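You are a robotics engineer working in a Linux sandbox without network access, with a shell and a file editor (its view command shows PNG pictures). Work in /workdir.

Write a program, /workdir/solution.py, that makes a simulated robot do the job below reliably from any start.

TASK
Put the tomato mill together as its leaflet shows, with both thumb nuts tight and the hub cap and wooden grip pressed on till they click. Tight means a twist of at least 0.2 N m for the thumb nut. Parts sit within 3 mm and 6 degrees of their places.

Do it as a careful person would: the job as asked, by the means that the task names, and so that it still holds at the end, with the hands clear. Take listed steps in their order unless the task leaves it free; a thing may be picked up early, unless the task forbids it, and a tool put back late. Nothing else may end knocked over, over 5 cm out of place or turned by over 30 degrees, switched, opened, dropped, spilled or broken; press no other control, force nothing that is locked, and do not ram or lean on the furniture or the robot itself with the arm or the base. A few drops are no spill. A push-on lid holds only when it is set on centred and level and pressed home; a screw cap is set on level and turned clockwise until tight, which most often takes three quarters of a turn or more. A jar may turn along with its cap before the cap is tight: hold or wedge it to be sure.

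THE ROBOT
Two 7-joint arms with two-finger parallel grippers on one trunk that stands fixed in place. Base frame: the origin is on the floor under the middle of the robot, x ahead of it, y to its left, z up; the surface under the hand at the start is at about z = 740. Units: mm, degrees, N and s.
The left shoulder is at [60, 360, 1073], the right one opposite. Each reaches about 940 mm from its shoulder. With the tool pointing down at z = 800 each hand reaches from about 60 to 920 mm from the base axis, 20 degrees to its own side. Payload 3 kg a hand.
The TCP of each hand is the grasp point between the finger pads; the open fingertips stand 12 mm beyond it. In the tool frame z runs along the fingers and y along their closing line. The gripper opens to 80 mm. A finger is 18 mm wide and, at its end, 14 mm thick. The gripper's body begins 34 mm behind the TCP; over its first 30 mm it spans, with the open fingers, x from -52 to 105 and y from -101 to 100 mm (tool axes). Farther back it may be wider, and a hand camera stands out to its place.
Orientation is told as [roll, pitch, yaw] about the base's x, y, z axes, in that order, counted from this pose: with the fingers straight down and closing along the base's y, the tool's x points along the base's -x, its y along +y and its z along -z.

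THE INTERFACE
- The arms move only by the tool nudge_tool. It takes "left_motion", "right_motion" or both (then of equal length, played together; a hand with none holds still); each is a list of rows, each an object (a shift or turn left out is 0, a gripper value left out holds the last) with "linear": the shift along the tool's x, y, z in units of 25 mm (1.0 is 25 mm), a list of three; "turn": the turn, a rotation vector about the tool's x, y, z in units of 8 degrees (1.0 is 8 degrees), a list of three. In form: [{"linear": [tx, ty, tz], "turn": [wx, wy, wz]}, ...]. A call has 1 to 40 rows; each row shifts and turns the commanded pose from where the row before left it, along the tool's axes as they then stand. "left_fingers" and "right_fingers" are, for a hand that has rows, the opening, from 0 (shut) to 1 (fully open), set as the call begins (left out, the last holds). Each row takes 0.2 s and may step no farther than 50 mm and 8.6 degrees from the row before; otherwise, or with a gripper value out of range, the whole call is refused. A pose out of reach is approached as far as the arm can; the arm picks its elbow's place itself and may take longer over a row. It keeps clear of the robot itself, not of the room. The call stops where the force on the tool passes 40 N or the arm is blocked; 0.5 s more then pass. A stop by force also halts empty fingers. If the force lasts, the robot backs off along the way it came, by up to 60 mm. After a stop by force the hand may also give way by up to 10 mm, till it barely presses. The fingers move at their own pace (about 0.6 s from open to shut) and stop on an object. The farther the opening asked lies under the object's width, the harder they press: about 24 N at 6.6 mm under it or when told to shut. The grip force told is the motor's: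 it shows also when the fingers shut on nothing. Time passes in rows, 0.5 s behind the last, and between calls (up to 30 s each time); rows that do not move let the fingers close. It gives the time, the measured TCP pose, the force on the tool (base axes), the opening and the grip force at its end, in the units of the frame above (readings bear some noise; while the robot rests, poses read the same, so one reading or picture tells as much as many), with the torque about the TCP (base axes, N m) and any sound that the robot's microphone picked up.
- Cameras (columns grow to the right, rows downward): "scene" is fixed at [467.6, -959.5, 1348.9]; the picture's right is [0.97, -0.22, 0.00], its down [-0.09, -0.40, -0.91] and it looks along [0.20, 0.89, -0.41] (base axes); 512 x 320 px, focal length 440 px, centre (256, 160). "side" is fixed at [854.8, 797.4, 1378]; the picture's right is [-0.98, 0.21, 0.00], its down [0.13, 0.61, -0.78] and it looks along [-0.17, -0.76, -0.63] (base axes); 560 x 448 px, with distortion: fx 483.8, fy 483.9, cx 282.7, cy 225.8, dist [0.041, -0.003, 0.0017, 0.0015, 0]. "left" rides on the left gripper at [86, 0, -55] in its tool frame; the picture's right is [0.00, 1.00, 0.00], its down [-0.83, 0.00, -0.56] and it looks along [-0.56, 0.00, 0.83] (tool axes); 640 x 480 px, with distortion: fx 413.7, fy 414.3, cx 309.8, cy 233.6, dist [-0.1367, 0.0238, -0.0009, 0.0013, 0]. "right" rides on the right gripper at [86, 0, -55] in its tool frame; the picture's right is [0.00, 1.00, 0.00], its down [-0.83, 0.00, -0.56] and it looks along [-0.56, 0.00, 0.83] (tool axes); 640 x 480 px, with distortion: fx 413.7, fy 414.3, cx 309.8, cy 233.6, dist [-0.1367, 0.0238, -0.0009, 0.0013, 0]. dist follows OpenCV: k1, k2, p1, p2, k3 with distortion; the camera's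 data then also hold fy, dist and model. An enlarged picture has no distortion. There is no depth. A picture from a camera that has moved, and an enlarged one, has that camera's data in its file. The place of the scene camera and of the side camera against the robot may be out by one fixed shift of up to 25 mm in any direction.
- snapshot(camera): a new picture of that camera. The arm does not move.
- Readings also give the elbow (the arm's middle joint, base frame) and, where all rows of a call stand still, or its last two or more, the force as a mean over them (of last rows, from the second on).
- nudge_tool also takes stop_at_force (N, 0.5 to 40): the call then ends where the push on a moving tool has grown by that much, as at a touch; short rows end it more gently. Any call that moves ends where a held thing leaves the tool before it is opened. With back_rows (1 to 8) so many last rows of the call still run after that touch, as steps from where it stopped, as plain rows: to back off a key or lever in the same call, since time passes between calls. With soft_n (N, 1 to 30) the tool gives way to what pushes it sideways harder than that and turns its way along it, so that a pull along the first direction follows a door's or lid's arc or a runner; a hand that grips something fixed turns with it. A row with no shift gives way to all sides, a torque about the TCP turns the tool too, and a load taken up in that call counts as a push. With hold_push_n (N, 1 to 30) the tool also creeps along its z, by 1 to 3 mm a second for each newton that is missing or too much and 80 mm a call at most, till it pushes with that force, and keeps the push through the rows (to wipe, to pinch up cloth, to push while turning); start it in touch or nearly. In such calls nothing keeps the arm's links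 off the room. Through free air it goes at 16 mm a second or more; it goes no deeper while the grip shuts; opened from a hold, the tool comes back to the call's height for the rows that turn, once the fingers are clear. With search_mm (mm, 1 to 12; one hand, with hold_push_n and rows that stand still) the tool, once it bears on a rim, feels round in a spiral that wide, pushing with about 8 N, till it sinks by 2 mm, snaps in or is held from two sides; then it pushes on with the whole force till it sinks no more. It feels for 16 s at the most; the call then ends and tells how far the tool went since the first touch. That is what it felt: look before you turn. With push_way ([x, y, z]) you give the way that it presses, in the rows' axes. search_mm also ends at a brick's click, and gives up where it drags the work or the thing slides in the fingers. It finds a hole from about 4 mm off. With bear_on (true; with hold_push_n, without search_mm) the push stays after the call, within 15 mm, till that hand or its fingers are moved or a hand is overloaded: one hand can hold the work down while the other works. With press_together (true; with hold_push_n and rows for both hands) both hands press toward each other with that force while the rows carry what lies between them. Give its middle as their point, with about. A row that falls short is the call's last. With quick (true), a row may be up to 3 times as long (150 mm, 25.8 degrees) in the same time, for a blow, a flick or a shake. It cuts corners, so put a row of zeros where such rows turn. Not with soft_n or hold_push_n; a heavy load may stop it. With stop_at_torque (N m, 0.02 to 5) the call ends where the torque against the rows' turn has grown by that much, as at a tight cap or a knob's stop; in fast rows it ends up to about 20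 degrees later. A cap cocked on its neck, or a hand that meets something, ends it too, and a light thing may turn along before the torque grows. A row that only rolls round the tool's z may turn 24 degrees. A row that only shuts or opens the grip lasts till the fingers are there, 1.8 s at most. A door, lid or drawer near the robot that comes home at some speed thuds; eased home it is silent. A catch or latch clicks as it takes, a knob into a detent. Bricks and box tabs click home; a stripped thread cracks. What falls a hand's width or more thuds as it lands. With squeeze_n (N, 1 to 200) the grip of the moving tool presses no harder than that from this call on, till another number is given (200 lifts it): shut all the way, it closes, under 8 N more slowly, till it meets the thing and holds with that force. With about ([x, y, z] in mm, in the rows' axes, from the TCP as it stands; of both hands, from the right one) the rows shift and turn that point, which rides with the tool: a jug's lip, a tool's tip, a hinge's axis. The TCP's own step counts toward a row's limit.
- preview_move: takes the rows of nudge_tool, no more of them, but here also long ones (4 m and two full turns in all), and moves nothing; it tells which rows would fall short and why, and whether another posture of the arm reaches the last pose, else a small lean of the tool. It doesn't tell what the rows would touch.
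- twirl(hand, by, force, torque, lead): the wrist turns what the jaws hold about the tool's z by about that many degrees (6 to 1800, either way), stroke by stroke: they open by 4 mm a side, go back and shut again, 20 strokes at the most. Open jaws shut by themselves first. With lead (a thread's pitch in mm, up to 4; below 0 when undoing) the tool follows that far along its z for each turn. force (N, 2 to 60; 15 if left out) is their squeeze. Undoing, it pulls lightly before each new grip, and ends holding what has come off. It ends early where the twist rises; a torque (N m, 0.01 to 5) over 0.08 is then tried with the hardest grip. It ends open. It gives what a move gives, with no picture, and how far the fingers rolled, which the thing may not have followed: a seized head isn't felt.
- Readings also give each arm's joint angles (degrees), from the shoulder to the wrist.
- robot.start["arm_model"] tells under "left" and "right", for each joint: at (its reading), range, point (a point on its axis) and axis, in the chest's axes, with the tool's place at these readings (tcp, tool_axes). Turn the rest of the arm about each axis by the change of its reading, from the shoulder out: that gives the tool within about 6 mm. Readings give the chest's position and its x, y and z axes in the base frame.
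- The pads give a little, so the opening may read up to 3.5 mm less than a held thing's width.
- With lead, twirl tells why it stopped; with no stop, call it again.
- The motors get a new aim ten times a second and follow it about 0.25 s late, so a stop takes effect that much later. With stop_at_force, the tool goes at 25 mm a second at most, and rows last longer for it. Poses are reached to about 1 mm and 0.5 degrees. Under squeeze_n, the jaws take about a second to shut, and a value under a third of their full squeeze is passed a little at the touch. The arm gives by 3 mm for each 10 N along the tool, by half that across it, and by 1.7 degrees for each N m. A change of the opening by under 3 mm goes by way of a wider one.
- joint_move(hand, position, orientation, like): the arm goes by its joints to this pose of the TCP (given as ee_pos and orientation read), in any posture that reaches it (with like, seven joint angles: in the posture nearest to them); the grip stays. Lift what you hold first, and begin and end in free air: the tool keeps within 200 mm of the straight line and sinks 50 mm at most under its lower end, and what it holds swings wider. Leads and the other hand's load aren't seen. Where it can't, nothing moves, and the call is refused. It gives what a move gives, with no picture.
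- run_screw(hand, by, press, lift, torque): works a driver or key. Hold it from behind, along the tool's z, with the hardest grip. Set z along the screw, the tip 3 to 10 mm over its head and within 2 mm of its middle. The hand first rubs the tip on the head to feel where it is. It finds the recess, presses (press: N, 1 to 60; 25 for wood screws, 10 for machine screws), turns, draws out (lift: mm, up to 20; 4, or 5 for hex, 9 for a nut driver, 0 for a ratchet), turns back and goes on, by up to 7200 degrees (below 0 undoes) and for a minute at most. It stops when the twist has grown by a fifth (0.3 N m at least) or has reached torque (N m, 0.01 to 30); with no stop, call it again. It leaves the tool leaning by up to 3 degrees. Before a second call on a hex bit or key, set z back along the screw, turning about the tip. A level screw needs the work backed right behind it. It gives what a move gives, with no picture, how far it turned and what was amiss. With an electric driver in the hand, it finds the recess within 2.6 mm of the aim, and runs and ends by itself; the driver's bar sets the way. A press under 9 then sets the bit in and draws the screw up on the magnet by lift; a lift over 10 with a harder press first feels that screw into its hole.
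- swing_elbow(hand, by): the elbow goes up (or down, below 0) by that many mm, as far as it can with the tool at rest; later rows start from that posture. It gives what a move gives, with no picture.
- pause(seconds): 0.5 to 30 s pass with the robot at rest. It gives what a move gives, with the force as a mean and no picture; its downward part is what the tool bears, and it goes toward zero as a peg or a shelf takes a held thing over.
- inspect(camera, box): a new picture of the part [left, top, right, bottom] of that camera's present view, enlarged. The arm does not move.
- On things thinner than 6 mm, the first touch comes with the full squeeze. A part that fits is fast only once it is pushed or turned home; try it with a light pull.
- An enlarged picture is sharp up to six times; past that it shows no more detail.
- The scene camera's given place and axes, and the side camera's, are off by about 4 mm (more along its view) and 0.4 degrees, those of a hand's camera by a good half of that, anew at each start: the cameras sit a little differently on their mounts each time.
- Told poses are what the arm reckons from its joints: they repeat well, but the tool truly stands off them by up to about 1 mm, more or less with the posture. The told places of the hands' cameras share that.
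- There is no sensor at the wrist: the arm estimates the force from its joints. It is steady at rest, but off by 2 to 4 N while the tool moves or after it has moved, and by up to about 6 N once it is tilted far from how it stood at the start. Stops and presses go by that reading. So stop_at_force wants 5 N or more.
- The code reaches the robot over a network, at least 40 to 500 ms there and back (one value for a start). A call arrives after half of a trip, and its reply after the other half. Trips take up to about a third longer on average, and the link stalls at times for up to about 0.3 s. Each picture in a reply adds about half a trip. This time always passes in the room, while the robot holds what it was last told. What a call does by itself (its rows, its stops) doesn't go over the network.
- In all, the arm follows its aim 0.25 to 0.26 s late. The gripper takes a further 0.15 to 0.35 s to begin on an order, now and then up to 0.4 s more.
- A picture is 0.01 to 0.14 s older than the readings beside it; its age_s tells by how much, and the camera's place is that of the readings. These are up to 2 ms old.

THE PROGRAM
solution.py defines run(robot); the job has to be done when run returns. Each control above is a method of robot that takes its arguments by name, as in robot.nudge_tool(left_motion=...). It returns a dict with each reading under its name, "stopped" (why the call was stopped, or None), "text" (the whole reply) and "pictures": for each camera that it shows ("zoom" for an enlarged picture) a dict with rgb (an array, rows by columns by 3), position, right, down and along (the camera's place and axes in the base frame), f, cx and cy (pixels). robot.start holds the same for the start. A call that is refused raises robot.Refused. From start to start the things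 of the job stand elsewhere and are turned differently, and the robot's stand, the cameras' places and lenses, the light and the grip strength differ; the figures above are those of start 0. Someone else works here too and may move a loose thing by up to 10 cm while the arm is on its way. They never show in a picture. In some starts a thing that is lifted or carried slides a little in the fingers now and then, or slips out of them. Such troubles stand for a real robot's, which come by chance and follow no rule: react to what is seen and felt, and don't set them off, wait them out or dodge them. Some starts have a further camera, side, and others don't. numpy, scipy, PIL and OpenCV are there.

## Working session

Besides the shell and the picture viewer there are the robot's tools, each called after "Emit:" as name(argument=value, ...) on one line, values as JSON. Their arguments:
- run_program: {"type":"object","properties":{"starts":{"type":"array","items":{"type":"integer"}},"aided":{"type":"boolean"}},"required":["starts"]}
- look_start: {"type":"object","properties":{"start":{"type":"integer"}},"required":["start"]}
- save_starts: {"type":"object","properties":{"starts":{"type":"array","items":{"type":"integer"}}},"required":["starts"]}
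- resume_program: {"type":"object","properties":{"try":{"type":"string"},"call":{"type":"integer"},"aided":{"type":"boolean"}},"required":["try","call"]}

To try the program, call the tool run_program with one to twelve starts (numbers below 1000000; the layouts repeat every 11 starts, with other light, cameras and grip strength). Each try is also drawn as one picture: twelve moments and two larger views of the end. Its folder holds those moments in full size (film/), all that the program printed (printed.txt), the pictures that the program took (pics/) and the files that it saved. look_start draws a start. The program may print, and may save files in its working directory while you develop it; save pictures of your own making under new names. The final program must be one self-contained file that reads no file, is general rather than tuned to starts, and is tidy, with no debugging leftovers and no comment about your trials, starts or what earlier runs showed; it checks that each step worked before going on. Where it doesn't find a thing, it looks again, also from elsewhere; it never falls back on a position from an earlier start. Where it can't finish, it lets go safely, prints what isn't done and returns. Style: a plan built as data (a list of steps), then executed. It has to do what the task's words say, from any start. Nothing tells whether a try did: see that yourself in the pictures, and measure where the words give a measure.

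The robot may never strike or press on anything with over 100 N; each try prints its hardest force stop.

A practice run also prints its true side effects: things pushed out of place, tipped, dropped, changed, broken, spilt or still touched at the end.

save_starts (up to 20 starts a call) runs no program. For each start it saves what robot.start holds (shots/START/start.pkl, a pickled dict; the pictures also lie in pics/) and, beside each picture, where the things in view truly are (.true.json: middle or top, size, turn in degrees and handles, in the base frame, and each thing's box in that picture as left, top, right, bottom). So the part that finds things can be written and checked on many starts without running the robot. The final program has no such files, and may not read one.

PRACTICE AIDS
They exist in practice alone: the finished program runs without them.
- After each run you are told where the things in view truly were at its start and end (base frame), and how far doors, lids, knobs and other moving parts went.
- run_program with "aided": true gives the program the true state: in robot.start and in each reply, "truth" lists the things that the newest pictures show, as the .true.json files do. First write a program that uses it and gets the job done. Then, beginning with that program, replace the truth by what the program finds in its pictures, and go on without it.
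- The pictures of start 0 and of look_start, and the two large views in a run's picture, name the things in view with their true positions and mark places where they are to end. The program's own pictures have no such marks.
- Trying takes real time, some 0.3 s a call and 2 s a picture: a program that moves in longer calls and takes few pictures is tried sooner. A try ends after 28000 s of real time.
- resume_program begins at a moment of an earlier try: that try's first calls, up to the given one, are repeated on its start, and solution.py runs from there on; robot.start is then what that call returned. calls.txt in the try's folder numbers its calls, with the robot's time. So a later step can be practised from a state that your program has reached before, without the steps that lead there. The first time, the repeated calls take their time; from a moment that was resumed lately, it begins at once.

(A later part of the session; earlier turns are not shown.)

Emit:
run_program(starts=[26,27,28,29], aided=false)

```text
start 26: the program ran to its end; ended at 1045 s after 488 calls; force stops 0; side effects: none; picture: runs/030_start26/film.png
truly, at the start (base frame, mm): mill stand middle [814.0, 118.0, 828.0], turned -99.0 degrees; catch cup middle [671.0, 270.0, 766.0], turned -94.0 degrees; mill bowl middle [871.0, 346.0, 765.0], turned -85.0 degrees; sieve disc middle [867.0, -64.0, 750.0], turned -86.0 degrees; paddle spindle middle [763.0, -85.0, 791.0], turned -97.0 degrees; steel spring middle [811.0, -169.0, 760.0], turned -75.0 degrees; bridge bar middle [694.0, 91.0, 746.0], turned -94.0 degrees; spacer sleeve middle [571.0, 131.0, 751.0], turned -90.0 degrees; spacer sleeve middle [629.0, 166.0, 751.0], turned -69.0 degrees; crank arm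 middle [662.0, -79.0, 754.0], turned -88.0 degrees; thumb nut middle [606.0, 67.0, 747.0], turned 23.0 degrees; thumb nut middle [632.0, -13.0, 747.0], turned -6.0 degrees; hub cap middle [657.0, -160.0, 747.0], turned -59.0 degrees; wooden grip middle [880.0, -153.0, 758.0], turned -72.0 degrees; drying rod middle [810.0, -330.0, 758.0], turned -90.0 degrees; drying rod middle [810.0, -303.0, 758.0], turned -90.0 degrees
truly, at the end (base frame, mm): mill stand middle [785.0, 127.0, 828.0], turned -99.0 degrees; catch cup middle [785.0, 127.0, 784.0], turned -103.0 degrees; mill bowl middle [785.0, 128.0, 843.0], turned -99.0 degrees; sieve disc middle [786.0, 127.0, 831.0], turned -169.0 degrees; paddle spindle middle [784.0, 124.0, 875.0], turned 20.0 degrees; steel spring middle [786.0, 127.0, 868.0], turned -129.0 degrees; bridge bar middle [785.0, 127.0, 896.0], turned -98.0 degrees; spacer sleeve middle [797.0, 204.0, 879.0], turned -83.0 degrees; spacer sleeve middle [773.0, 50.0, 879.0], turned -78.0 degrees; crank arm middle [783.0, 104.0, 919.0], turned -98.0 degrees; thumb nut middle [797.0, 204.0, 909.0], turned -20.0 degrees; thumb nut middle [773.0, 50.0, 909.0], turned -31.0 degrees; hub cap middle [786.0, 127.0, 925.0], turned -53.0 degrees; wooden grip middle [779.0, 79.0, 935.0], turned -81.0 degrees; notched rail middle [650.0, -530.0, 751.0], turned -90.0 degrees
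The mill is put together.

start 27: the program ran to its end; ended at 1397 s after 569 calls; force stops 0; side effects: none; picture: runs/030_start27/film.png
truly, at the start (base frame, mm): mill stand middle [801.0, 99.0, 828.0], turned -93.0 degrees; catch cup middle [693.0, 340.0, 766.0], turned -108.0 degrees; mill bowl middle [877.0, 344.0, 765.0], turned -95.0 degrees; sieve disc middle [893.0, -89.0, 750.0], turned -79.0 degrees; paddle spindle middle [776.0, -67.0, 791.0], turned -90.0 degrees; steel spring middle [689.0, -164.0, 760.0], turned -99.0 degrees; bridge bar middle [698.0, 87.0, 746.0], turned -87.0 degrees; spacer sleeve middle [686.0, 207.0, 751.0], turned -97.0 degrees; spacer sleeve middle [625.0, 214.0, 751.0], turned -114.0 degrees; crank arm middle [597.0, -31.0, 754.0], turned -94.0 degrees; thumb nut middle [628.0, 71.0, 747.0], turned -8.0 degrees; thumb nut middle [593.0, 132.0, 747.0], turned -34.0 degrees; hub cap middle [608.0, -132.0, 747.0], turned -90.0 degrees; wooden grip middle [786.0, -136.0, 758.0], turned -117.0 degrees; drying rod middle [810.0, -276.0, 758.0], turned -90.0 degrees; drying rod middle [810.0, -249.0, 758.0], turned -90.0 degrees
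truly, at the end (base frame, mm): mill stand middle [765.0, 105.0, 828.0], turned -92.0 degrees; catch cup middle [766.0, 105.0, 784.0], turned -106.0 degrees; mill bowl middle [766.0, 105.0, 843.0], turned -92.0 degrees; sieve disc middle [766.0, 105.0, 831.0], turned -126.0 degrees; paddle spindle middle [763.0, 108.0, 875.0], turned -91.0 degrees; steel spring middle [765.0, 104.0, 868.0], turned -117.0 degrees; bridge bar middle [766.0, 105.0, 896.0], turned -92.0 degrees; spacer sleeve middle [767.0, 183.0, 879.0], turned -99.0 degrees; spacer sleeve middle [762.0, 27.0, 879.0], turned -116.0 degrees; crank arm middle [765.0, 81.0, 919.0], turned -91.0 degrees; thumb nut middle [767.0, 183.0, 909.0], turned -42.0 degrees; thumb nut middle [763.0, 27.0, 909.0], turned -67.0 degrees; hub cap middle [765.0, 105.0, 925.0], turned -91.0 degrees; wooden grip middle [764.0, 56.0, 935.0], turned -105.0 degrees; notched rail middle [650.0, -530.0, 751.0], turned -90.0 degrees
bridge: the bridge slipped out of the fingers
bridge: the bridge slipped out of the fingers
The mill is put together.

start 28: the program ran to its end; ended at 1078 s after 485 calls; force stops 0; side effects: none; picture: runs/030_start28/film.png
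truly, at the start (base frame, mm): mill stand middle [824.0, 111.0, 828.0], turned -100.0 degrees; catch cup middle [668.0, 322.0, 766.0], turned -65.0 degrees; mill bowl middle [843.0, 345.0, 765.0], turned -86.0 degrees; sieve disc middle [872.0, -63.0, 750.0], turned -96.0 degrees; paddle spindle middle [767.0, -56.0, 791.0], turned -79.0 degrees; steel spring middle [801.0, -148.0, 760.0], turned -88.0 degrees; bridge bar middle [701.0, 97.0, 746.0], turned -88.0 degrees; spacer sleeve middle [631.0, 227.0, 751.0], turned -74.0 degrees; spacer sleeve middle [619.0, 172.0, 751.0], turned -74.0 degrees; crank arm middle [658.0, -82.0, 754.0], turned -75.0 degrees; thumb nut middle [595.0, 99.0, 747.0], turned 5.0 degrees; thumb nut middle [603.0, 26.0, 747.0], turned 7.0 degrees; hub cap middle [707.0, -181.0, 747.0], turned -100.0 degrees; wooden grip middle [869.0, -162.0, 758.0], turned -107.0 degrees; drying rod middle [810.0, -249.0, 758.0], turned -90.0 degrees; drying rod middle [810.0, -276.0, 758.0], turned -90.0 degrees
truly, at the end (base frame, mm): mill stand middle [785.0, 123.0, 828.0], turned -98.0 degrees; catch cup middle [785.0, 123.0, 784.0], turned -74.0 degrees; mill bowl middle [786.0, 124.0, 843.0], turned -99.0 degrees; sieve disc middle [786.0, 123.0, 831.0], turned -154.0 degrees; paddle spindle middle [784.0, 120.0, 875.0], turned 22.0 degrees; steel spring middle [785.0, 123.0, 868.0], turned -157.0 degrees; bridge bar middle [785.0, 123.0, 896.0], turned -99.0 degrees; spacer sleeve middle [797.0, 200.0, 879.0], turned -67.0 degrees; spacer sleeve middle [773.0, 46.0, 879.0], turned -82.0 degrees; crank arm middle [782.0, 100.0, 919.0], turned -99.0 degrees; thumb nut middle [796.0, 200.0, 909.0], turned -30.0 degrees; thumb nut middle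 [774.0, 46.0, 909.0], turned -16.0 degrees; hub cap middle [786.0, 123.0, 925.0], turned -109.0 degrees; wooden grip middle [779.0, 74.0, 935.0], turned -114.0 degrees; notched rail middle [650.0, -530.0, 751.0], turned -90.0 degrees
The mill is put together.

start 29: the program ran to its end; ended at 1519 s after 560 calls; force stops 0; side effects: none; picture: runs/030_start29/film.png
truly, at the start (base frame, mm): mill stand middle [826.0, 114.0, 828.0], turned -84.0 degrees; catch cup middle [662.0, 305.0, 766.0], turned -108.0 degrees; mill bowl middle [846.0, 342.0, 765.0], turned -97.0 degrees; sieve disc middle [884.0, -65.0, 750.0], turned -84.0 degrees; paddle spindle middle [764.0, -82.0, 791.0], turned -106.0 degrees; steel spring middle [783.0, -172.0, 760.0], turned -76.0 degrees; bridge bar middle [693.0, 101.0, 746.0], turned -84.0 degrees; spacer sleeve middle [621.0, 206.0, 751.0], turned -126.0 degrees; spacer sleeve middle [617.0, 140.0, 751.0], turned -59.0 degrees; crank arm middle [685.0, -42.0, 754.0], turned -95.0 degrees; thumb nut middle [622.0, 63.0, 747.0], turned 7.0 degrees; thumb nut middle [616.0, 7.0, 747.0], turned -4.0 degrees; hub cap middle [634.0, -83.0, 747.0], turned -55.0 degrees; wooden grip middle [851.0, -160.0, 758.0], turned -73.0 degrees; drying rod middle [810.0, -222.0, 758.0], turned -90.0 degrees; drying rod middle [810.0, -249.0, 758.0], turned -90.0 degrees
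truly, at the end (base frame, mm): mill stand middle [748.0, 121.0, 828.0], turned -95.0 degrees; catch cup middle [749.0, 121.0, 784.0], turned -131.0 degrees; mill bowl middle [749.0, 122.0, 843.0], turned -95.0 degrees; sieve disc middle [748.0, 122.0, 831.0], turned -176.0 degrees; paddle spindle middle [752.0, 122.0, 875.0], turned 142.0 degrees; steel spring middle [747.0, 123.0, 868.0], turned -94.0 degrees; bridge bar middle [749.0, 122.0, 896.0], turned -96.0 degrees; spacer sleeve middle [756.0, 200.0, 879.0], turned -130.0 degrees; spacer sleeve middle [741.0, 44.0, 879.0], turned -65.0 degrees; crank arm middle [591.0, 59.0, 754.0], turned -74.0 degrees; thumb nut middle [622.0, 63.0, 747.0], turned 7.0 degrees; thumb nut middle [741.0, 44.0, 909.0], turned -43.0 degrees; hub cap middle [634.0, -83.0, 747.0], turned -55.0 degrees; wooden grip middle [851.0, -160.0, 758.0], turned -73.0 degrees; notched rail middle [650.0, -530.0, 751.0], turned -90.0 degrees
nut: the nut doesn't get tight
nut: the nut slipped out of the fingers
nut: the nut doesn't get tight
nut: the mill can't be seen where last found
nut: the mill can't be seen where last found
nut: the mill can't be seen where last found
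nut: the mill can't be seen where last found
nut: the mill can't be seen where last found
Not done: nut, nut, spindle, crank, grip, crank, cap
```

View /workdir/runs/030_start29/film.png

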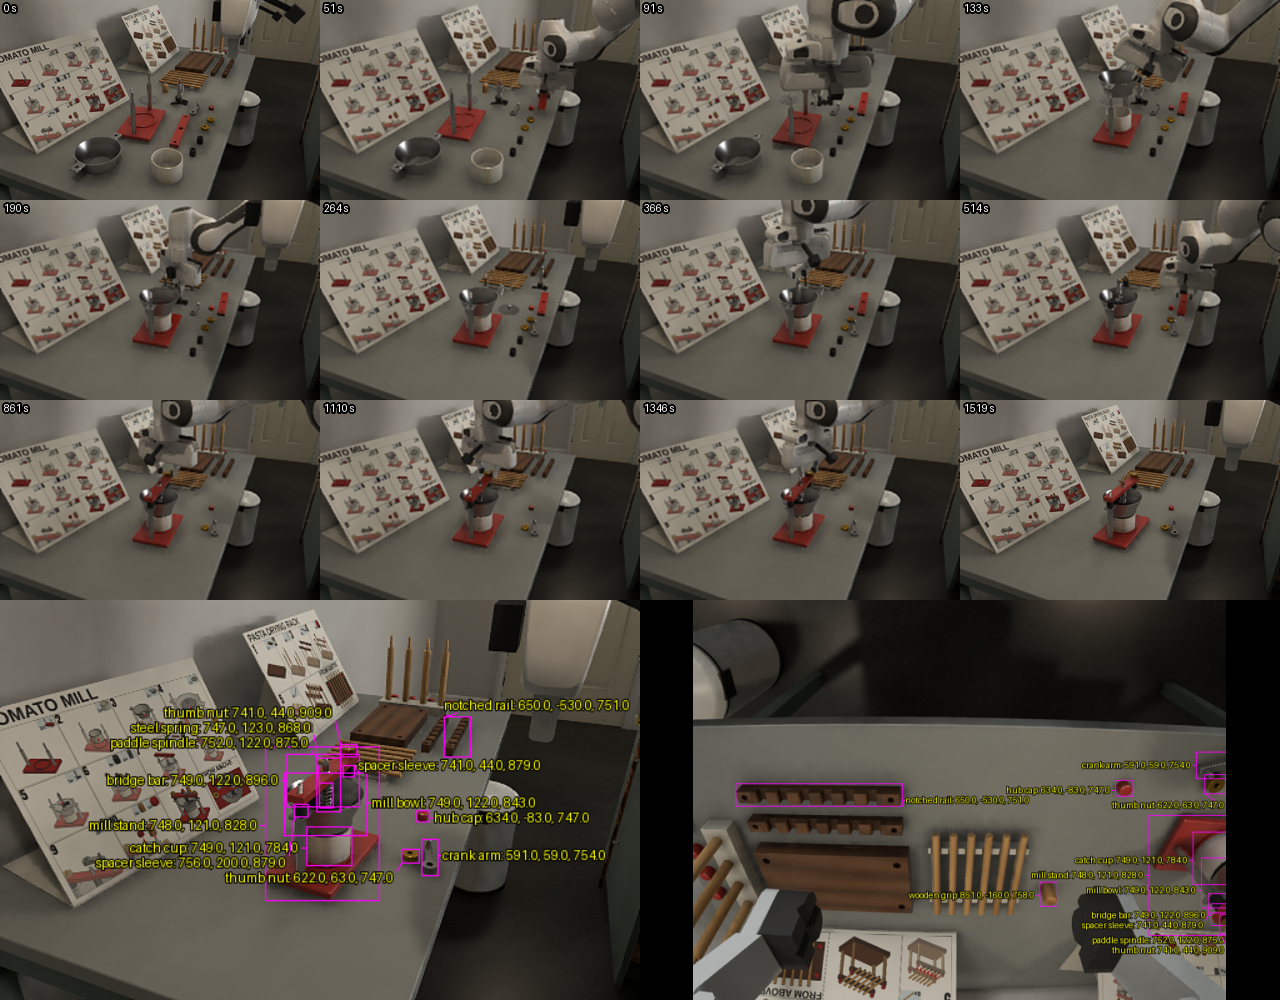

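```bash
cd /workdir; ls runs/030_start29 runs/030_start29/film; ls runs/030_start29/pics | wc -l; cat runs/030_start29/printed.txt; head -5 runs/030_start29/calls.txt | cut -c1-400; grep -n twirl runs/030_start29/calls.txt | cut -c1-400
```

```text
runs/030_start29:
calls.txt
film
film.png
pics
printed.txt
solution.py

runs/030_start29/film:
00_0s.png
01_51s.png
02_91s.png
03_133s.png
04_190s.png
05_264s.png
06_366s.png
07_514s.png
08_861s.png
09_1110s.png
10_1346s.png
11_1519s.png
266
nut: the nut doesn't get tight
nut: the nut slipped out of the fingers
nut: the nut doesn't get tight
nut: the mill can't be seen where last found
nut: the mill can't be seen where last found
nut: the mill can't be seen where last found
nut: the mill can't be seen where last found
nut: the mill can't be seen where last found
Not done: nut, nut, spindle, crank, grip, crank, cap
1 2.2 s nudge_tool
2 3.7 s nudge_tool
3 3.9 s snapshot
4 5.9 s nudge_tool
5 6.0 s snapshot
364:364 639.4 s twirl
366:366 702.4 s twirl
368:368 776.2 s twirl
378:378 861.3 s twirl
388:388 943.2 s twirl
441:441 1110.1 s twirl
451:451 1189.7 s twirl
461:461 1252.7 s twirl
471:471 1346.0 s twirl
482:482 1370.8 s twirl
```

```bash
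cd /workdir; sed -n 310,510p src/i_job.py
```

```text
        """Slide a part that neither hand can pick up out of its tight place. To pull it, the hand comes in level."""
        hand, grasp, way = shove.hand, inverse(part.pose) @ shove.tool, unit(shove.shift)
        entry, slack = (shove.shift, 0) if shove.opening else (0, STANDOFF)
        self.park(self.other(hand))
        self.travel(hand, nudged(shove.tool, entry), 80)
        self.look_round(hand)
        hand.fingers(shove.opening)
        tool, T = part.pose @ grasp, part.pose
        hand.move([raised(nudged(tool, entry), height) for height in (45, 22)], 25)
        if not hand.feel(nudged(tool, entry), 8, 3):
            if shove.opening:
                hand.feel(tool, 8, 4)
                hand.fingers(0)
            start = hand.tool
            hand.feel(nudged(tool, shove.shift + slack * way + Z), 12, 4)
            T = part.fallen(nudged(T, way * max(way @ (hand.tool - start)[:3, 3] - slack, 0)))
            hand.feel(nudged(hand.aim, (T - part.pose)[2, 3] * Z - slack / 2 * way), 8, 4)
            hand.fingers(shove.opening)
        hand.move([raised(hand.aim, 45)], 15)
        self.bench.put(part, T)
        self.travel(hand, hand.aim, 80)
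        if not (result := self.seek_on_table(part, T, [self.look(hand)])):
            raise Trouble(f"the {part.kind} can't be seen where it was slid to")
        part.pose = result.pose

    # ------------------------------------------------------------ putting a part on the mill

    def seat(self, step, angle=0, height=0):
        """The pose of the step's part at its seat or so high over it, turned by this angle from the stand."""
        guide = self.bench.fitted(step.guide).pose
        square = nudged(guide @ pose(step.at), turn=(heading(self.bench.mill[:3, 0]) - heading(guide[:3, 0])) * Z)
        return square @ pose(height * Z, angle * Z)

    def settled(self, step, angle):
        """The pose that the part comes to rest in at its seat."""
        droop = DROOPS.get(step.kind, 0)
        return self.seat(step, angle, 0.2 * droop) @ pose(turn=droop * Y)

    def plan_fit(self, part, step):
        """The easiest way for the left hand to take the part to its seat: cost, hold and the seat's turn."""
        hand, room, seat = self.left, Room(self.bench, part), self.seat(step)
        best, costs = (np.inf, None, None), {}
        for hold in room.holds(hand, part.pose, fitting=True) if part.upright() else []:
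            for angle in range(0, 360, part.period or 15):
                tool = seat @ pose(step.drop * Z, angle * Z) @ hold.grasp.pose
                key = tuple(np.round(tool[:3], 1).ravel())
                if key not in costs:
                    costs[key] = (room.hindrance(hand, tool, hold.grasp.opening)[0]
                                  + hand.strain(raised(tool, step.entry + 14)) + 0.3 * abs(wrap(yaw_of(tool) + 40)))
                cost = (hold.cost + costs[key] + 0.08 * abs(hand.yaw(tool) - hand.yaw(hold.tool))
                        + 0.02 * flat((hold.tool - seat)[:3, 3]))
                best = min(best, (cost, hold, angle), key=lambda option: option[0])
        return best

    def fetch(self, step):
        """Get a part for this step into the left hand; tells the turn with which it is to sit."""
        for _ in range(5):
            parts = [part for part in self.bench.loose() if part.kind == step.kind]
            if not parts:
                raise Trouble(f"no {step.kind} can be found")
            plans = [(*self.plan_fit(part, step), part) for part in parts]
            cost, hold, angle, part = min(plans, key=lambda plan: plan[0])
            if cost < np.inf:
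                self.pick(part, hold)
                return angle
            part = max(parts, key=lambda part: (part.upright(), -flat(part.middle() - self.left.shoulder)))
            try:
                self.shift(part)
            except Stuck:
                part.lose(part.pose)        # it may not be the part at all
                raise
        raise Trouble(f"the {step.kind} can't be brought to hand")

    def contact(self, step, part):
        """A test for points that lie near the last stretch of the part's way to its seat."""
        tree = cKDTree(np.vstack([part.points(self.seat(step, height=height))
                                  for height in np.linspace(step.drop, step.entry, 4)]))
        return lambda points: tree.query(points, distance_upper_bound=22)[0] < 22

    def watch(self, step, part):
        """Send the right hand to where it sees the part and its guide from the side; tells the hands that see them."""
        guide, held = self.bench.fitted(step.guide), (part.shape, self.left.tool @ self.left.carried)
        spots = guide.points()[self.contact(step, part)(guide.points())]
        targets = [(few(spots[spots[:, 2] > spots[:, 2].max() - 25]), [held]),
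                   (few(part.points(held[1])), [(guide.shape, guide.pose)])]
        bodies = self.bench.bodies(self.bench.loose() + [guide]) + self.left.bodies()
        try:
            if self.take_lookout(self.right, targets, bodies, beside=True):
                return self.hands
        except self.troubles:
            self.park(self.right)
        return [self.left]

    def views_of(self, step, part, T, watchers):
        """Close views of the part at about T and of its guide, each shifted so that the guide lies as believed."""
        bench, guide = self.bench, self.bench.fitted(step.guide)
        points = np.vstack([part.points(T), guide.points()[self.contact(step, part)(guide.points())]])
        points = np.vstack([points + 12 * way for way in (X, -X, Y, -Y, Z, -2 * Z)])
        views = [self.look(hand, points) for hand in watchers]
        if self.left.held:
            if not self.see_held(self.left, views[0]):
                raise Trouble(f"the {part.kind} can't be made out between the fingers")
            T = self.left.tool @ self.left.carried
        cover, kept = [(part.shape, T)], []
        rest = lambda: bench.bodies(bench.loose() + [guide])
        for view in views:
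            first = view is views[0]
            whole = fit([(guide.shape, guide.pose)] + rest(), [view], (2.5, 2.5, 0.3 if first else 2, 0, 0, 0.4),
                        cover, (7, 2.5, 1.2))
            if whole.edges < 0.28:
                if first:
                    raise Trouble("the mill can't be seen where last found")
                continue
            if first:
                bench.put(bench.stand, whole.pose @ inverse(guide.pose) @ bench.mill)
                if guide is not bench.stand:
                    self.refit_rider(guide, view, cover)
            else:
                view.shift(guide.pose @ inverse(whole.pose))
            close = fit([(guide.shape, guide.pose)], [view], (1, 1, 0.7, 0, 0, 0.3), cover + rest(), (2.5, 1, 0.7),
                        near=self.contact(step, part))
            if close.edges > 0.35:
                view.shift(guide.pose @ inverse(close.pose))
            kept.append(view)
        return kept, T

    def refit_rider(self, part, view, cover=()):
        """Follow a fitted part within the play that it has on the mill."""
        others, droop = self.bench.bodies(self.bench.loose() + [part]) + list(cover), DROOPS.get(part.kind, 0)
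        spread = (1, 1, 0.3, 0, droop, 5 if part.period else 0)
        centred = nudged(part.pose, (self.bench.mill - part.pose)[:3, 3] * (1, 1, 0))
        result = fit([(part.shape, centred)], [view], spread, others, (4, 1.5, 1), centred)
        T = part.fit_turn(result.pose, [view], others)
        result = fit([(part.shape, T)], [view], spread, others, (3, 1.2, 0.8), T) if part.kind in CORES else result
        if result.good:
            pitch = turn_of(inverse(part.pose) @ result.pose) * Y * (droop > 0)
            part.pose = slid_to(part.pose, result.pose) @ pose(turn=pitch)

    def gap(self, part, T, goal):
        """How far the part in the pose T stands above the goal at most, and how far beside it."""
        off = part.points(T) - part.points(goal)
        beside = np.linalg.norm(off[:, :2], axis=1).max() if part.period else flat((T - goal)[:3, 3])
        return off[:, 2].max(), beside

    def line_up(self, step, watchers):
        """Measure the held part against its guide, so that the grasp tells the tool's pose for the seat."""
        hand, part, others = self.left, self.left.held, self.bench.mill_bodies
        views, T = self.views_of(step, part, hand.tool @ hand.carried, watchers)
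        spread = (1.5, 1.5, 2, 0.4 if part.shape.radius < 30 else 1, 1.2, 1 if part.period else 0)
        result = fit([(part.shape, T)], views, spread, others(), (3, 1.2, 0.8), hand.tool)
        return inverse(hand.tool) @ part.fit_turn(result.pose if result.good else T, views, others())

    def lower(self, step, goal):
        """Lower the tool to the goal, rubbing the part free where it catches; tells whether it got there."""
        hand, rubs, last = self.left, 0, np.inf
        for _ in range(3 if step.halt else 8):
            hand.feel(raised(goal, 0 if step.kind == "spring" else -2.5))
            short = hand.tool[2, 3] - goal[2, 3]
            rubs, last = rubs + 1 if last - short < 2 else 0, short
            if short < (3.5 if step.action == "press_on" else 1.8) or "snap" in hand.heard:
                return True
            if rubs > 1:
                break
            hand.rub(nudged(goal, (short - 2.5) * self.seat(step)[:3, 2]), 1.5 + 0.6 * rubs, step.twist)
        return False

    def bring_on(self, step):
        """Carry the step's part over its seat and lower it there; the left hand still holds it."""
        hand, angle = self.left, self.fetch(step)
        part, hover, hand.heard = hand.held, step.entry - step.drop + 7, ""
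        goal = lambda height=0: self.seat(step, angle, step.drop + height)
        over = goal(hover + 6) @ inverse(hand.carried)
        self.travel(hand, over)
        hand.move([over], 12)
        watchers, size = self.watch(step, part) if part.shape.radius > 55 else [hand], part.shape.radius
        for attempt in range(6):
            grip = inverse(self.line_up(step, watchers))
            above, beside = self.gap(part, hand.tool @ inverse(grip), goal())
            if -4 < above < (4.5 if step.action == "press_on" else 2 + 0.02 * size) and beside < 2.7 + 0.02 * size:
                return watchers
            tool = goal() @ grip
            if attempt == 5 or np.linalg.norm(lean_of(tool) - lean_of(over)) > 12 or hand.strain(tool) == np.inf:
                break
            height = hover if attempt == 3 else min(above + 3, hover)
            if attempt:
                hand.feel(raised(hand.aim, max(tool[2, 3] + height - hand.aim[2, 3], 1)), 12)
                hand.aim = hand.tool
            hand.move([goal(height) @ grip], 4)
            if attempt == 0:
                hand.move([goal(height - 3) @ grip], 2)
            halt = step.halt if height > step.halt + 7 else 0
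            if not self.lower(step, goal(halt) @ grip) and len(watchers) == 1:
                watchers = self.watch(step, part)
            if "snap" in hand.heard:
                return watchers
        raise Trouble(f"the {part.kind} doesn't go home")

    def fit_on_guide(self, step, part, views, angle):
        """The best fit of the part, so turned, at its seat or caught anywhere above it."""
        spread, others = (1.5, 1.5, 2, 1.5, 1.5, 4 if part.period else 0), self.bench.mill_bodies()
        poses = [raised(self.settled(step, angle), height) for height in range(0, step.entry + 5, 5)]
```

```bash
cd /workdir; sed -n 345,500p runs/030_start29/calls.txt | awk '{printf "%s %s %s | ", $1,$2,$4} NR%6==0{print ""}'; echo; ls runs/030_start29/pics | grep png | tail -70 | tr '\n' ' '; for r in 26 27 28; do echo; echo $r; grep twirl -B1 runs/030_start$r/calls.txt | tr '\n' ';'; done; cat src/e_hands.py
```

```text
345 553.6 nudge_tool | 346 553.7 snapshot | 347 555.3 nudge_tool | 348 555.5 inspect | 349 556.9 nudge_tool | 350 558.0 nudge_tool | 
351 559.5 nudge_tool | 352 561.1 nudge_tool | 353 562.6 nudge_tool | 354 562.8 inspect | 355 566.6 nudge_tool | 356 567.5 nudge_tool | 
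357 567.6 inspect | 358 568.9 nudge_tool | 359 570.0 nudge_tool | 360 572.3 nudge_tool | 361 572.5 inspect | 362 574.2 nudge_tool | 
363 575.0 nudge_tool | 364 639.4 twirl | 365 640.3 nudge_tool | 366 702.4 twirl | 367 703.2 nudge_tool | 368 776.2 twirl | 
369 780.0 nudge_tool | 370 781.7 nudge_tool | 371 785.6 nudge_tool | 372 787.1 nudge_tool | 373 789.3 nudge_tool | 374 790.9 nudge_tool | 
375 795.4 nudge_tool | 376 796.8 nudge_tool | 377 797.7 nudge_tool | 378 861.3 twirl | 379 865.2 nudge_tool | 380 866.9 nudge_tool | 
381 870.8 nudge_tool | 382 872.7 nudge_tool | 383 875.2 nudge_tool | 384 876.9 nudge_tool | 385 880.8 nudge_tool | 386 882.7 nudge_tool | 
387 883.5 nudge_tool | 388 943.2 twirl | 389 950.1 nudge_tool | 390 951.8 nudge_tool | 391 955.6 nudge_tool | 392 957.5 nudge_tool | 
393 960.0 nudge_tool | 394 961.7 nudge_tool | 395 965.5 nudge_tool | 396 967.4 nudge_tool | 397 969.1 nudge_tool | 398 972.3 nudge_tool | 
399 972.5 snapshot | 400 975.3 nudge_tool | 401 975.4 snapshot | 402 978.6 nudge_tool | 403 982.0 nudge_tool | 404 982.2 snapshot | 
405 984.9 nudge_tool | 406 985.1 snapshot | 407 991.5 nudge_tool | 408 991.7 preview_move | 409 994.9 nudge_tool | 410 996.5 nudge_tool | 
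411 996.7 inspect | 412 999.6 nudge_tool | 413 999.8 snapshot | 414 1000.8 nudge_tool | 415 1001.0 inspect | 416 1002.4 nudge_tool | 
417 1003.4 nudge_tool | 418 1004.9 nudge_tool | 419 1006.5 nudge_tool | 420 1008.3 nudge_tool | 421 1012.3 nudge_tool | 422 1014.3 nudge_tool | 
423 1017.0 nudge_tool | 424 1017.2 snapshot | 425 1019.1 nudge_tool | 426 1019.3 snapshot | 427 1021.8 nudge_tool | 428 1024.6 nudge_tool | 
429 1024.8 snapshot | 430 1026.8 nudge_tool | 431 1027.0 snapshot | 432 1032.6 nudge_tool | 433 1032.8 preview_move | 434 1035.3 nudge_tool | 
435 1036.2 nudge_tool | 436 1036.4 inspect | 437 1038.7 nudge_tool | 438 1039.6 nudge_tool | 439 1039.8 inspect | 440 1043.0 nudge_tool | 
441 1110.1 twirl | 442 1114.1 nudge_tool | 443 1116.0 nudge_tool | 444 1119.9 nudge_tool | 445 1121.8 nudge_tool | 446 1124.1 nudge_tool | 
447 1125.8 nudge_tool | 448 1129.6 nudge_tool | 449 1131.5 nudge_tool | 450 1132.4 nudge_tool | 451 1189.7 twirl | 452 1192.5 nudge_tool | 
453 1194.2 nudge_tool | 454 1198.1 nudge_tool | 455 1199.8 nudge_tool | 456 1202.1 nudge_tool | 457 1203.9 nudge_tool | 458 1207.8 nudge_tool | 
459 1209.7 nudge_tool | 460 1210.6 nudge_tool | 461 1252.7 twirl | 462 1257.7 nudge_tool | 463 1259.4 nudge_tool | 464 1263.3 nudge_tool | 
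465 1265.2 nudge_tool | 466 1267.6 nudge_tool | 467 1269.3 nudge_tool | 468 1273.2 nudge_tool | 469 1274.9 nudge_tool | 470 1275.7 nudge_tool | 
471 1346.0 twirl | 472 1347.9 nudge_tool | 473 1349.8 nudge_tool | 474 1353.6 nudge_tool | 475 1355.5 nudge_tool | 476 1358.3 nudge_tool | 
477 1360.0 nudge_tool | 478 1364.1 nudge_tool | 479 1365.3 nudge_tool | 480 1367.4 nudge_tool | 481 1368.3 nudge_tool | 482 1370.8 twirl | 
483 1373.1 nudge_tool | 484 1374.3 nudge_tool | 485 1376.0 nudge_tool | 486 1376.9 nudge_tool | 487 1378.6 nudge_tool | 488 1380.0 nudge_tool | 
489 1381.7 nudge_tool | 490 1384.2 nudge_tool | 491 1384.4 snapshot | 492 1386.3 nudge_tool | 493 1386.5 snapshot | 494 1389.2 nudge_tool | 
495 1392.0 nudge_tool | 496 1392.2 snapshot | 497 1394.2 nudge_tool | 498 1394.3 snapshot | 499 1403.0 nudge_tool | 500 1403.2 preview_move | 

283_zoom.png 286_left.png 288_zoom.png 294_zoom.png 297_zoom.png 302_zoom.png 305_zoom.png 310_right.png 312_zoom.png 318_zoom.png 329_left.png 331_zoom.png 337_zoom.png 340_zoom.png 349_zoom.png 352_zoom.png 355_left.png 357_zoom.png 364_zoom.png 370_zoom.png 371_zoom.png 375_zoom.png 376_zoom.png 381_zoom.png 382_zoom.png 385_zoom.png 386_zoom.png 389_left.png 391_zoom.png 397_zoom.png 400_zoom.png 405_zoom.png 448_left.png 450_left.png 453_right.png 455_right.png 461_zoom.png 463_left.png 465_zoom.png 474_left.png 476_left.png 479_right.png 481_right.png 486_zoom.png 489_zoom.png 545_left.png 547_left.png 550_right.png 552_right.png 557_zoom.png 559_left.png 561_left.png 565_right.png 567_right.png 572_zoom.png 574_left.png 576_left.png 579_right.png 581_right.png 586_zoom.png 588_left.png 590_left.png 593_right.png 595_right.png 600_zoom.png 603_left.png 605_left.png 608_right.png 610_right.png 615_zoom.png 
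26
340 497.8 s nudge_tool;341 563.8 s twirl;342 564.6 s nudge_tool;343 628.6 s twirl;344 629.5 s nudge_tool;345 672.9 s twirl;--;374 709.8 s nudge_tool;375 776.1 s twirl;376 776.8 s nudge_tool;377 840.9 s twirl;378 841.6 s nudge_tool;379 884.9 s twirl;
27
422 744.4 s nudge_tool;423 811.2 s twirl;424 812.2 s nudge_tool;425 876.0 s twirl;426 877.0 s nudge_tool;427 948.1 s twirl;--;456 999.5 s nudge_tool;457 1066.4 s twirl;458 1067.3 s nudge_tool;459 1131.9 s twirl;460 1132.9 s nudge_tool;461 1212.0 s twirl;
28
318 486.5 s nudge_tool;319 552.9 s twirl;320 554.0 s nudge_tool;321 618.1 s twirl;322 618.9 s nudge_tool;323 669.9 s twirl;--;352 709.1 s nudge_tool;353 775.4 s twirl;354 776.2 s nudge_tool;355 840.0 s twirl;356 840.8 s nudge_tool;357 884.6 s twirl;

# ---------------------------------------------------------------- the hands


class Trouble(Exception):
    """Something didn't go as meant; the step may be tried again after a new look round."""


class Stuck(Trouble):
    """There is no way to move a part as things stand."""


DOWN = pose(turn=(0, 180, 0))
APART = 245     # how far a wrist keeps from the other hand at rest


def tool_pose(at, yaw, lean=(0, 0, 0)):
    """The fingers straight down at this yaw, then leant over by a level rotation vector."""
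    return pose(at, lean) @ pose(turn=(0, 0, yaw)) @ DOWN


def lean_of(T):
    return unit(np.cross(T[:3, 2], Z)) * (180 - tilt_of(T))


def yaw_of(T):
    return heading((pose(turn=-lean_of(T)) @ T @ DOWN)[:3, 0])


def raised(T, height):
    return nudged(T, (0, 0, height))


class Hand:
    """One arm with its gripper and camera. aim is the pose that it was last told to take."""

    def __init__(self, robot, name, readings):
        self.robot, self.name, self.readings = robot, name, readings
        model = robot.start["arm_model"][name]
        self.shoulder = robot.start["chest position"] + np.array(model["point"][1]) @ robot.start["chest axes"]
        self.side = np.sign(self.shoulder[1])
        self.rolls = np.sort(-np.sign(np.dot(model["axis"][6], model["tool_axes"][2])) * np.array(model["range"][6]))
        self.home = tool_pose(self.shoulder + (400, -20 * self.side, 30), 0)
        self.posture = list(readings[name + "_joint angles"])
        self.aim, self.mount, self.grey = self.tool, CAMERA, None
        self.held, self.hold, self.heard, self.cramped = None, None, "", False
        self.carried = None         # the held part's pose in the tool's frame
        self.wide = View(robot.start["pictures"][name], name, self.tool, self.width)

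    @property
    def tool(self):
        T = pose(self.readings[self.name + "_ee_pos"])
        T[:3, :3] = Rotation.from_euler("xyz", self.readings[self.name + "_orientation"], degrees=True).as_matrix()
        return T @ DOWN

    @property
    def width(self):
        return self.readings[self.name + "_width"]

    @property
    def twisted(self):
        """Whether the arm has wound itself toward its stops, which shortens its reach."""
        return self.cramped or abs(self.readings[self.name + "_joint angles"][0]) > 105

    def bodies(self):
        return [(PALM, self.tool)] + finger_bodies(self.tool, self.width)

    def call(self, control, **arguments):
        reply = getattr(self.robot, control)(**arguments)
        self.readings.update({key: value for key, value in reply.items() if key.startswith(("left_", "right_"))})
        self.heard += str(reply.get("heard") or "")
        return reply

    def yaw(self, T):
        """The yaw of a pose, counted the way that the wrist can turn to it."""
        straight = heading(T[:3, 3] - self.shoulder) + self.rolls.mean()
        return straight + wrap(yaw_of(T) - straight)

    def reach(self, T):
        """The way from the shoulder to the wrist's middle joint in this pose."""
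        flange = T[:3, 3] - 210 * T[:3, 2] - self.shoulder
        return flange - 88 * unit(flange - (flange @ T[:3, 2]) * T[:3, 2])

    def forearm(self, T):
        """Points on the underside of the wrist and the forearm in this pose."""
        reach = self.reach(T)
        across, back = unit(np.cross(T[:3, 2], reach)), 0.42 * Z - 0.9 * unit(reach * (1, 1, 0))
        middles = np.array([(-50, 0), (0, 0), (50, 0), *itertools.product((-25, 25), (50, 100, 150))]) @ [across, back]
        return (self.shoulder + reach + middles[:, None] + BALL).reshape(-1, 3)

    def strain(self, T):
        """How awkward a pose is for the arm; infinite where it is out of reach."""
        stretch = np.linalg.norm(self.reach(T))
        roll = self.yaw(T) - heading(T[:3, 3] - self.shoulder)
        spare = min(roll - self.rolls[0], self.rolls[1] - roll)
        apart = flat(T[:3, 3] - 200 * T[:3, 2] - self.home[:3, 3] * (1, -1, 1))
        if not 280 < stretch < 715 or spare < 10 or apart < APART:
            return np.inf
        return 2 * max(stretch - 695, 0) + 0.7 * max(35 - spare, 0)

    def line(self, start, goal, pace, swing=8):
        """Poses after start up to goal, at most pace mm and swing degrees apart."""
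        a, b = (np.r_[T[:3, 3], lean_of(T), self.yaw(T)] for T in (start, goal))
        change = b - a
        count = max(np.linalg.norm(change[:3]) / pace, (np.linalg.norm(change[3:6]) + abs(change[6])) / swing, 1)
        count = int(np.ceil(count - 1e-6))
        return [tool_pose(p[:3], p[6], p[3:6]) for p in a + np.outer(np.arange(1, count + 1) / count, change)]

    def path(self, corners, pace, swing=8):
        return [T for a, b in zip([self.aim] + corners, corners) for T in self.line(a, b, pace, swing)]

    def rows(self, poses):
        steps = [inverse(a) @ b for a, b in zip([self.aim] + poses, poses)]
        return {self.name + "_motion": [{"linear": (s[:3, 3] / 25).tolist(), "turn": (turn_of(s) / 8).tolist()}
                                        for s in steps]}

    def can_follow(self, corners):
        """Ask the robot whether the arm gets through these poses."""
        return "fall short" not in self.call("preview_move", **self.rows(self.path(corners, 400, 60)))["text"]

    def follow(self, poses, **options):
        """Go through the poses; tells why the arm stopped, if it did."""
        while poses:
            piece, poses = poses[:40], poses[40:]
            stopped = self.call("nudge_tool", **self.rows(piece), **options)["stopped"]
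            emptied = "left the tool" in (stopped or "")
            if self.held and (emptied or self.width < 0.5 * self.hold.grasp.width):
                part, self.held, self.aim = self.held, None, self.tool
                part.pose = None
                raise Trouble(f"the {part.kind} slipped out of the fingers")
            if emptied:     # late news of a slip that is already known
                self.aim = self.tool
                poses = piece[np.argmin([np.linalg.norm(T - self.aim) for T in piece]):] + poses
            elif stopped:
                way = unit(piece[-1][:3, 3] - self.aim[:3, 3])
                straight = "stop_at_force" in options
                self.aim = nudged(self.aim, way * (way @ (self.tool - self.aim)[:3, 3])) if straight else self.tool
                return stopped
            else:
                self.aim = piece[-1]
        return None

    def move(self, corners, pace=45, **options):
        """Move through free air, and take what the arm ends off its aim into the reckoning."""
        stopped = self.follow(self.path(corners, pace), **options)
        shift, turn = (self.tool - self.aim)[:3, 3], turn_of(self.tool @ inverse(self.aim))
        self.aim = nudged(self.aim, shift - 0.6 * np.clip(shift, -0.8, 0.8), turn - 0.6 * np.clip(turn, -0.4, 0.4))
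        self.cramped = "blocked" in stopped if stopped else max(np.linalg.norm(shift), np.linalg.norm(turn)) > 12
        if stopped or self.cramped:
            raise Trouble(f"the {self.name} hand didn't get where it was sent ({stopped or 'out of reach'})")

    def untwist(self):
        """Go home by the joints, in the posture of the start."""
        if self.follow(self.path([raised(self.aim, max(self.home[2, 3] - self.aim[2, 3], 0))], 45)):
            raise Trouble(f"the {self.name} hand can't rise")
        self.aim = self.tool
        reply = self.call("joint_move", hand=self.name, position=self.home[:3, 3].tolist(), orientation=[0, 0, 0],
                          like=self.posture)
        self.aim, self.cramped = self.tool if reply["stopped"] else self.home, False

    def feel(self, goal, force=6, pace=2):
        """Move straight to the goal, gently; tells whether a touch ended the move."""
        return bool(self.follow(self.path([goal], pace), stop_at_force=force))

    def rub(self, middle, radius, twist):
        """Go once round a small level circle, twisting to and fro."""
        self.follow([nudged(middle, radius * towards(angle), Z * twist * np.sin(np.radians(2 * angle)))
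                     for angle in range(0, 360, 24)] + [middle] * 2)

    def fingers(self, opening):
        """Open to so many mm, or shut with 0."""
        self.follow([self.aim] * (3 if opening == 0 else 2), **{self.name + "_fingers": min(opening / 80, 1.0)})

    def look(self, points=None):
        """A picture of all that the camera sees, or an enlarged one of these points."""
        if points is None:
            picture = self.call("snapshot", camera=self.name)["pictures"][self.name]
        else:
            spots = np.clip(self.wide.project(apply(self.wide.tool @ inverse(self.tool), points)), 0, self.wide.size)
            half = np.array([4, 3]) * np.clip((np.ptp(spots, axis=0) / (8, 6)).max() + 7, 14, 80)
            middle = np.clip((spots.min(0) + spots.max(0)) / 2, half, self.wide.size - half)
            frame = [int(round(v)) for v in (*(middle - half), *(middle + half))]
            picture = self.call("inspect", camera=self.name, box=frame)["pictures"]["zoom"]
        return View(picture, self.name, self.tool, self.width, self.mount, self.grey)
```

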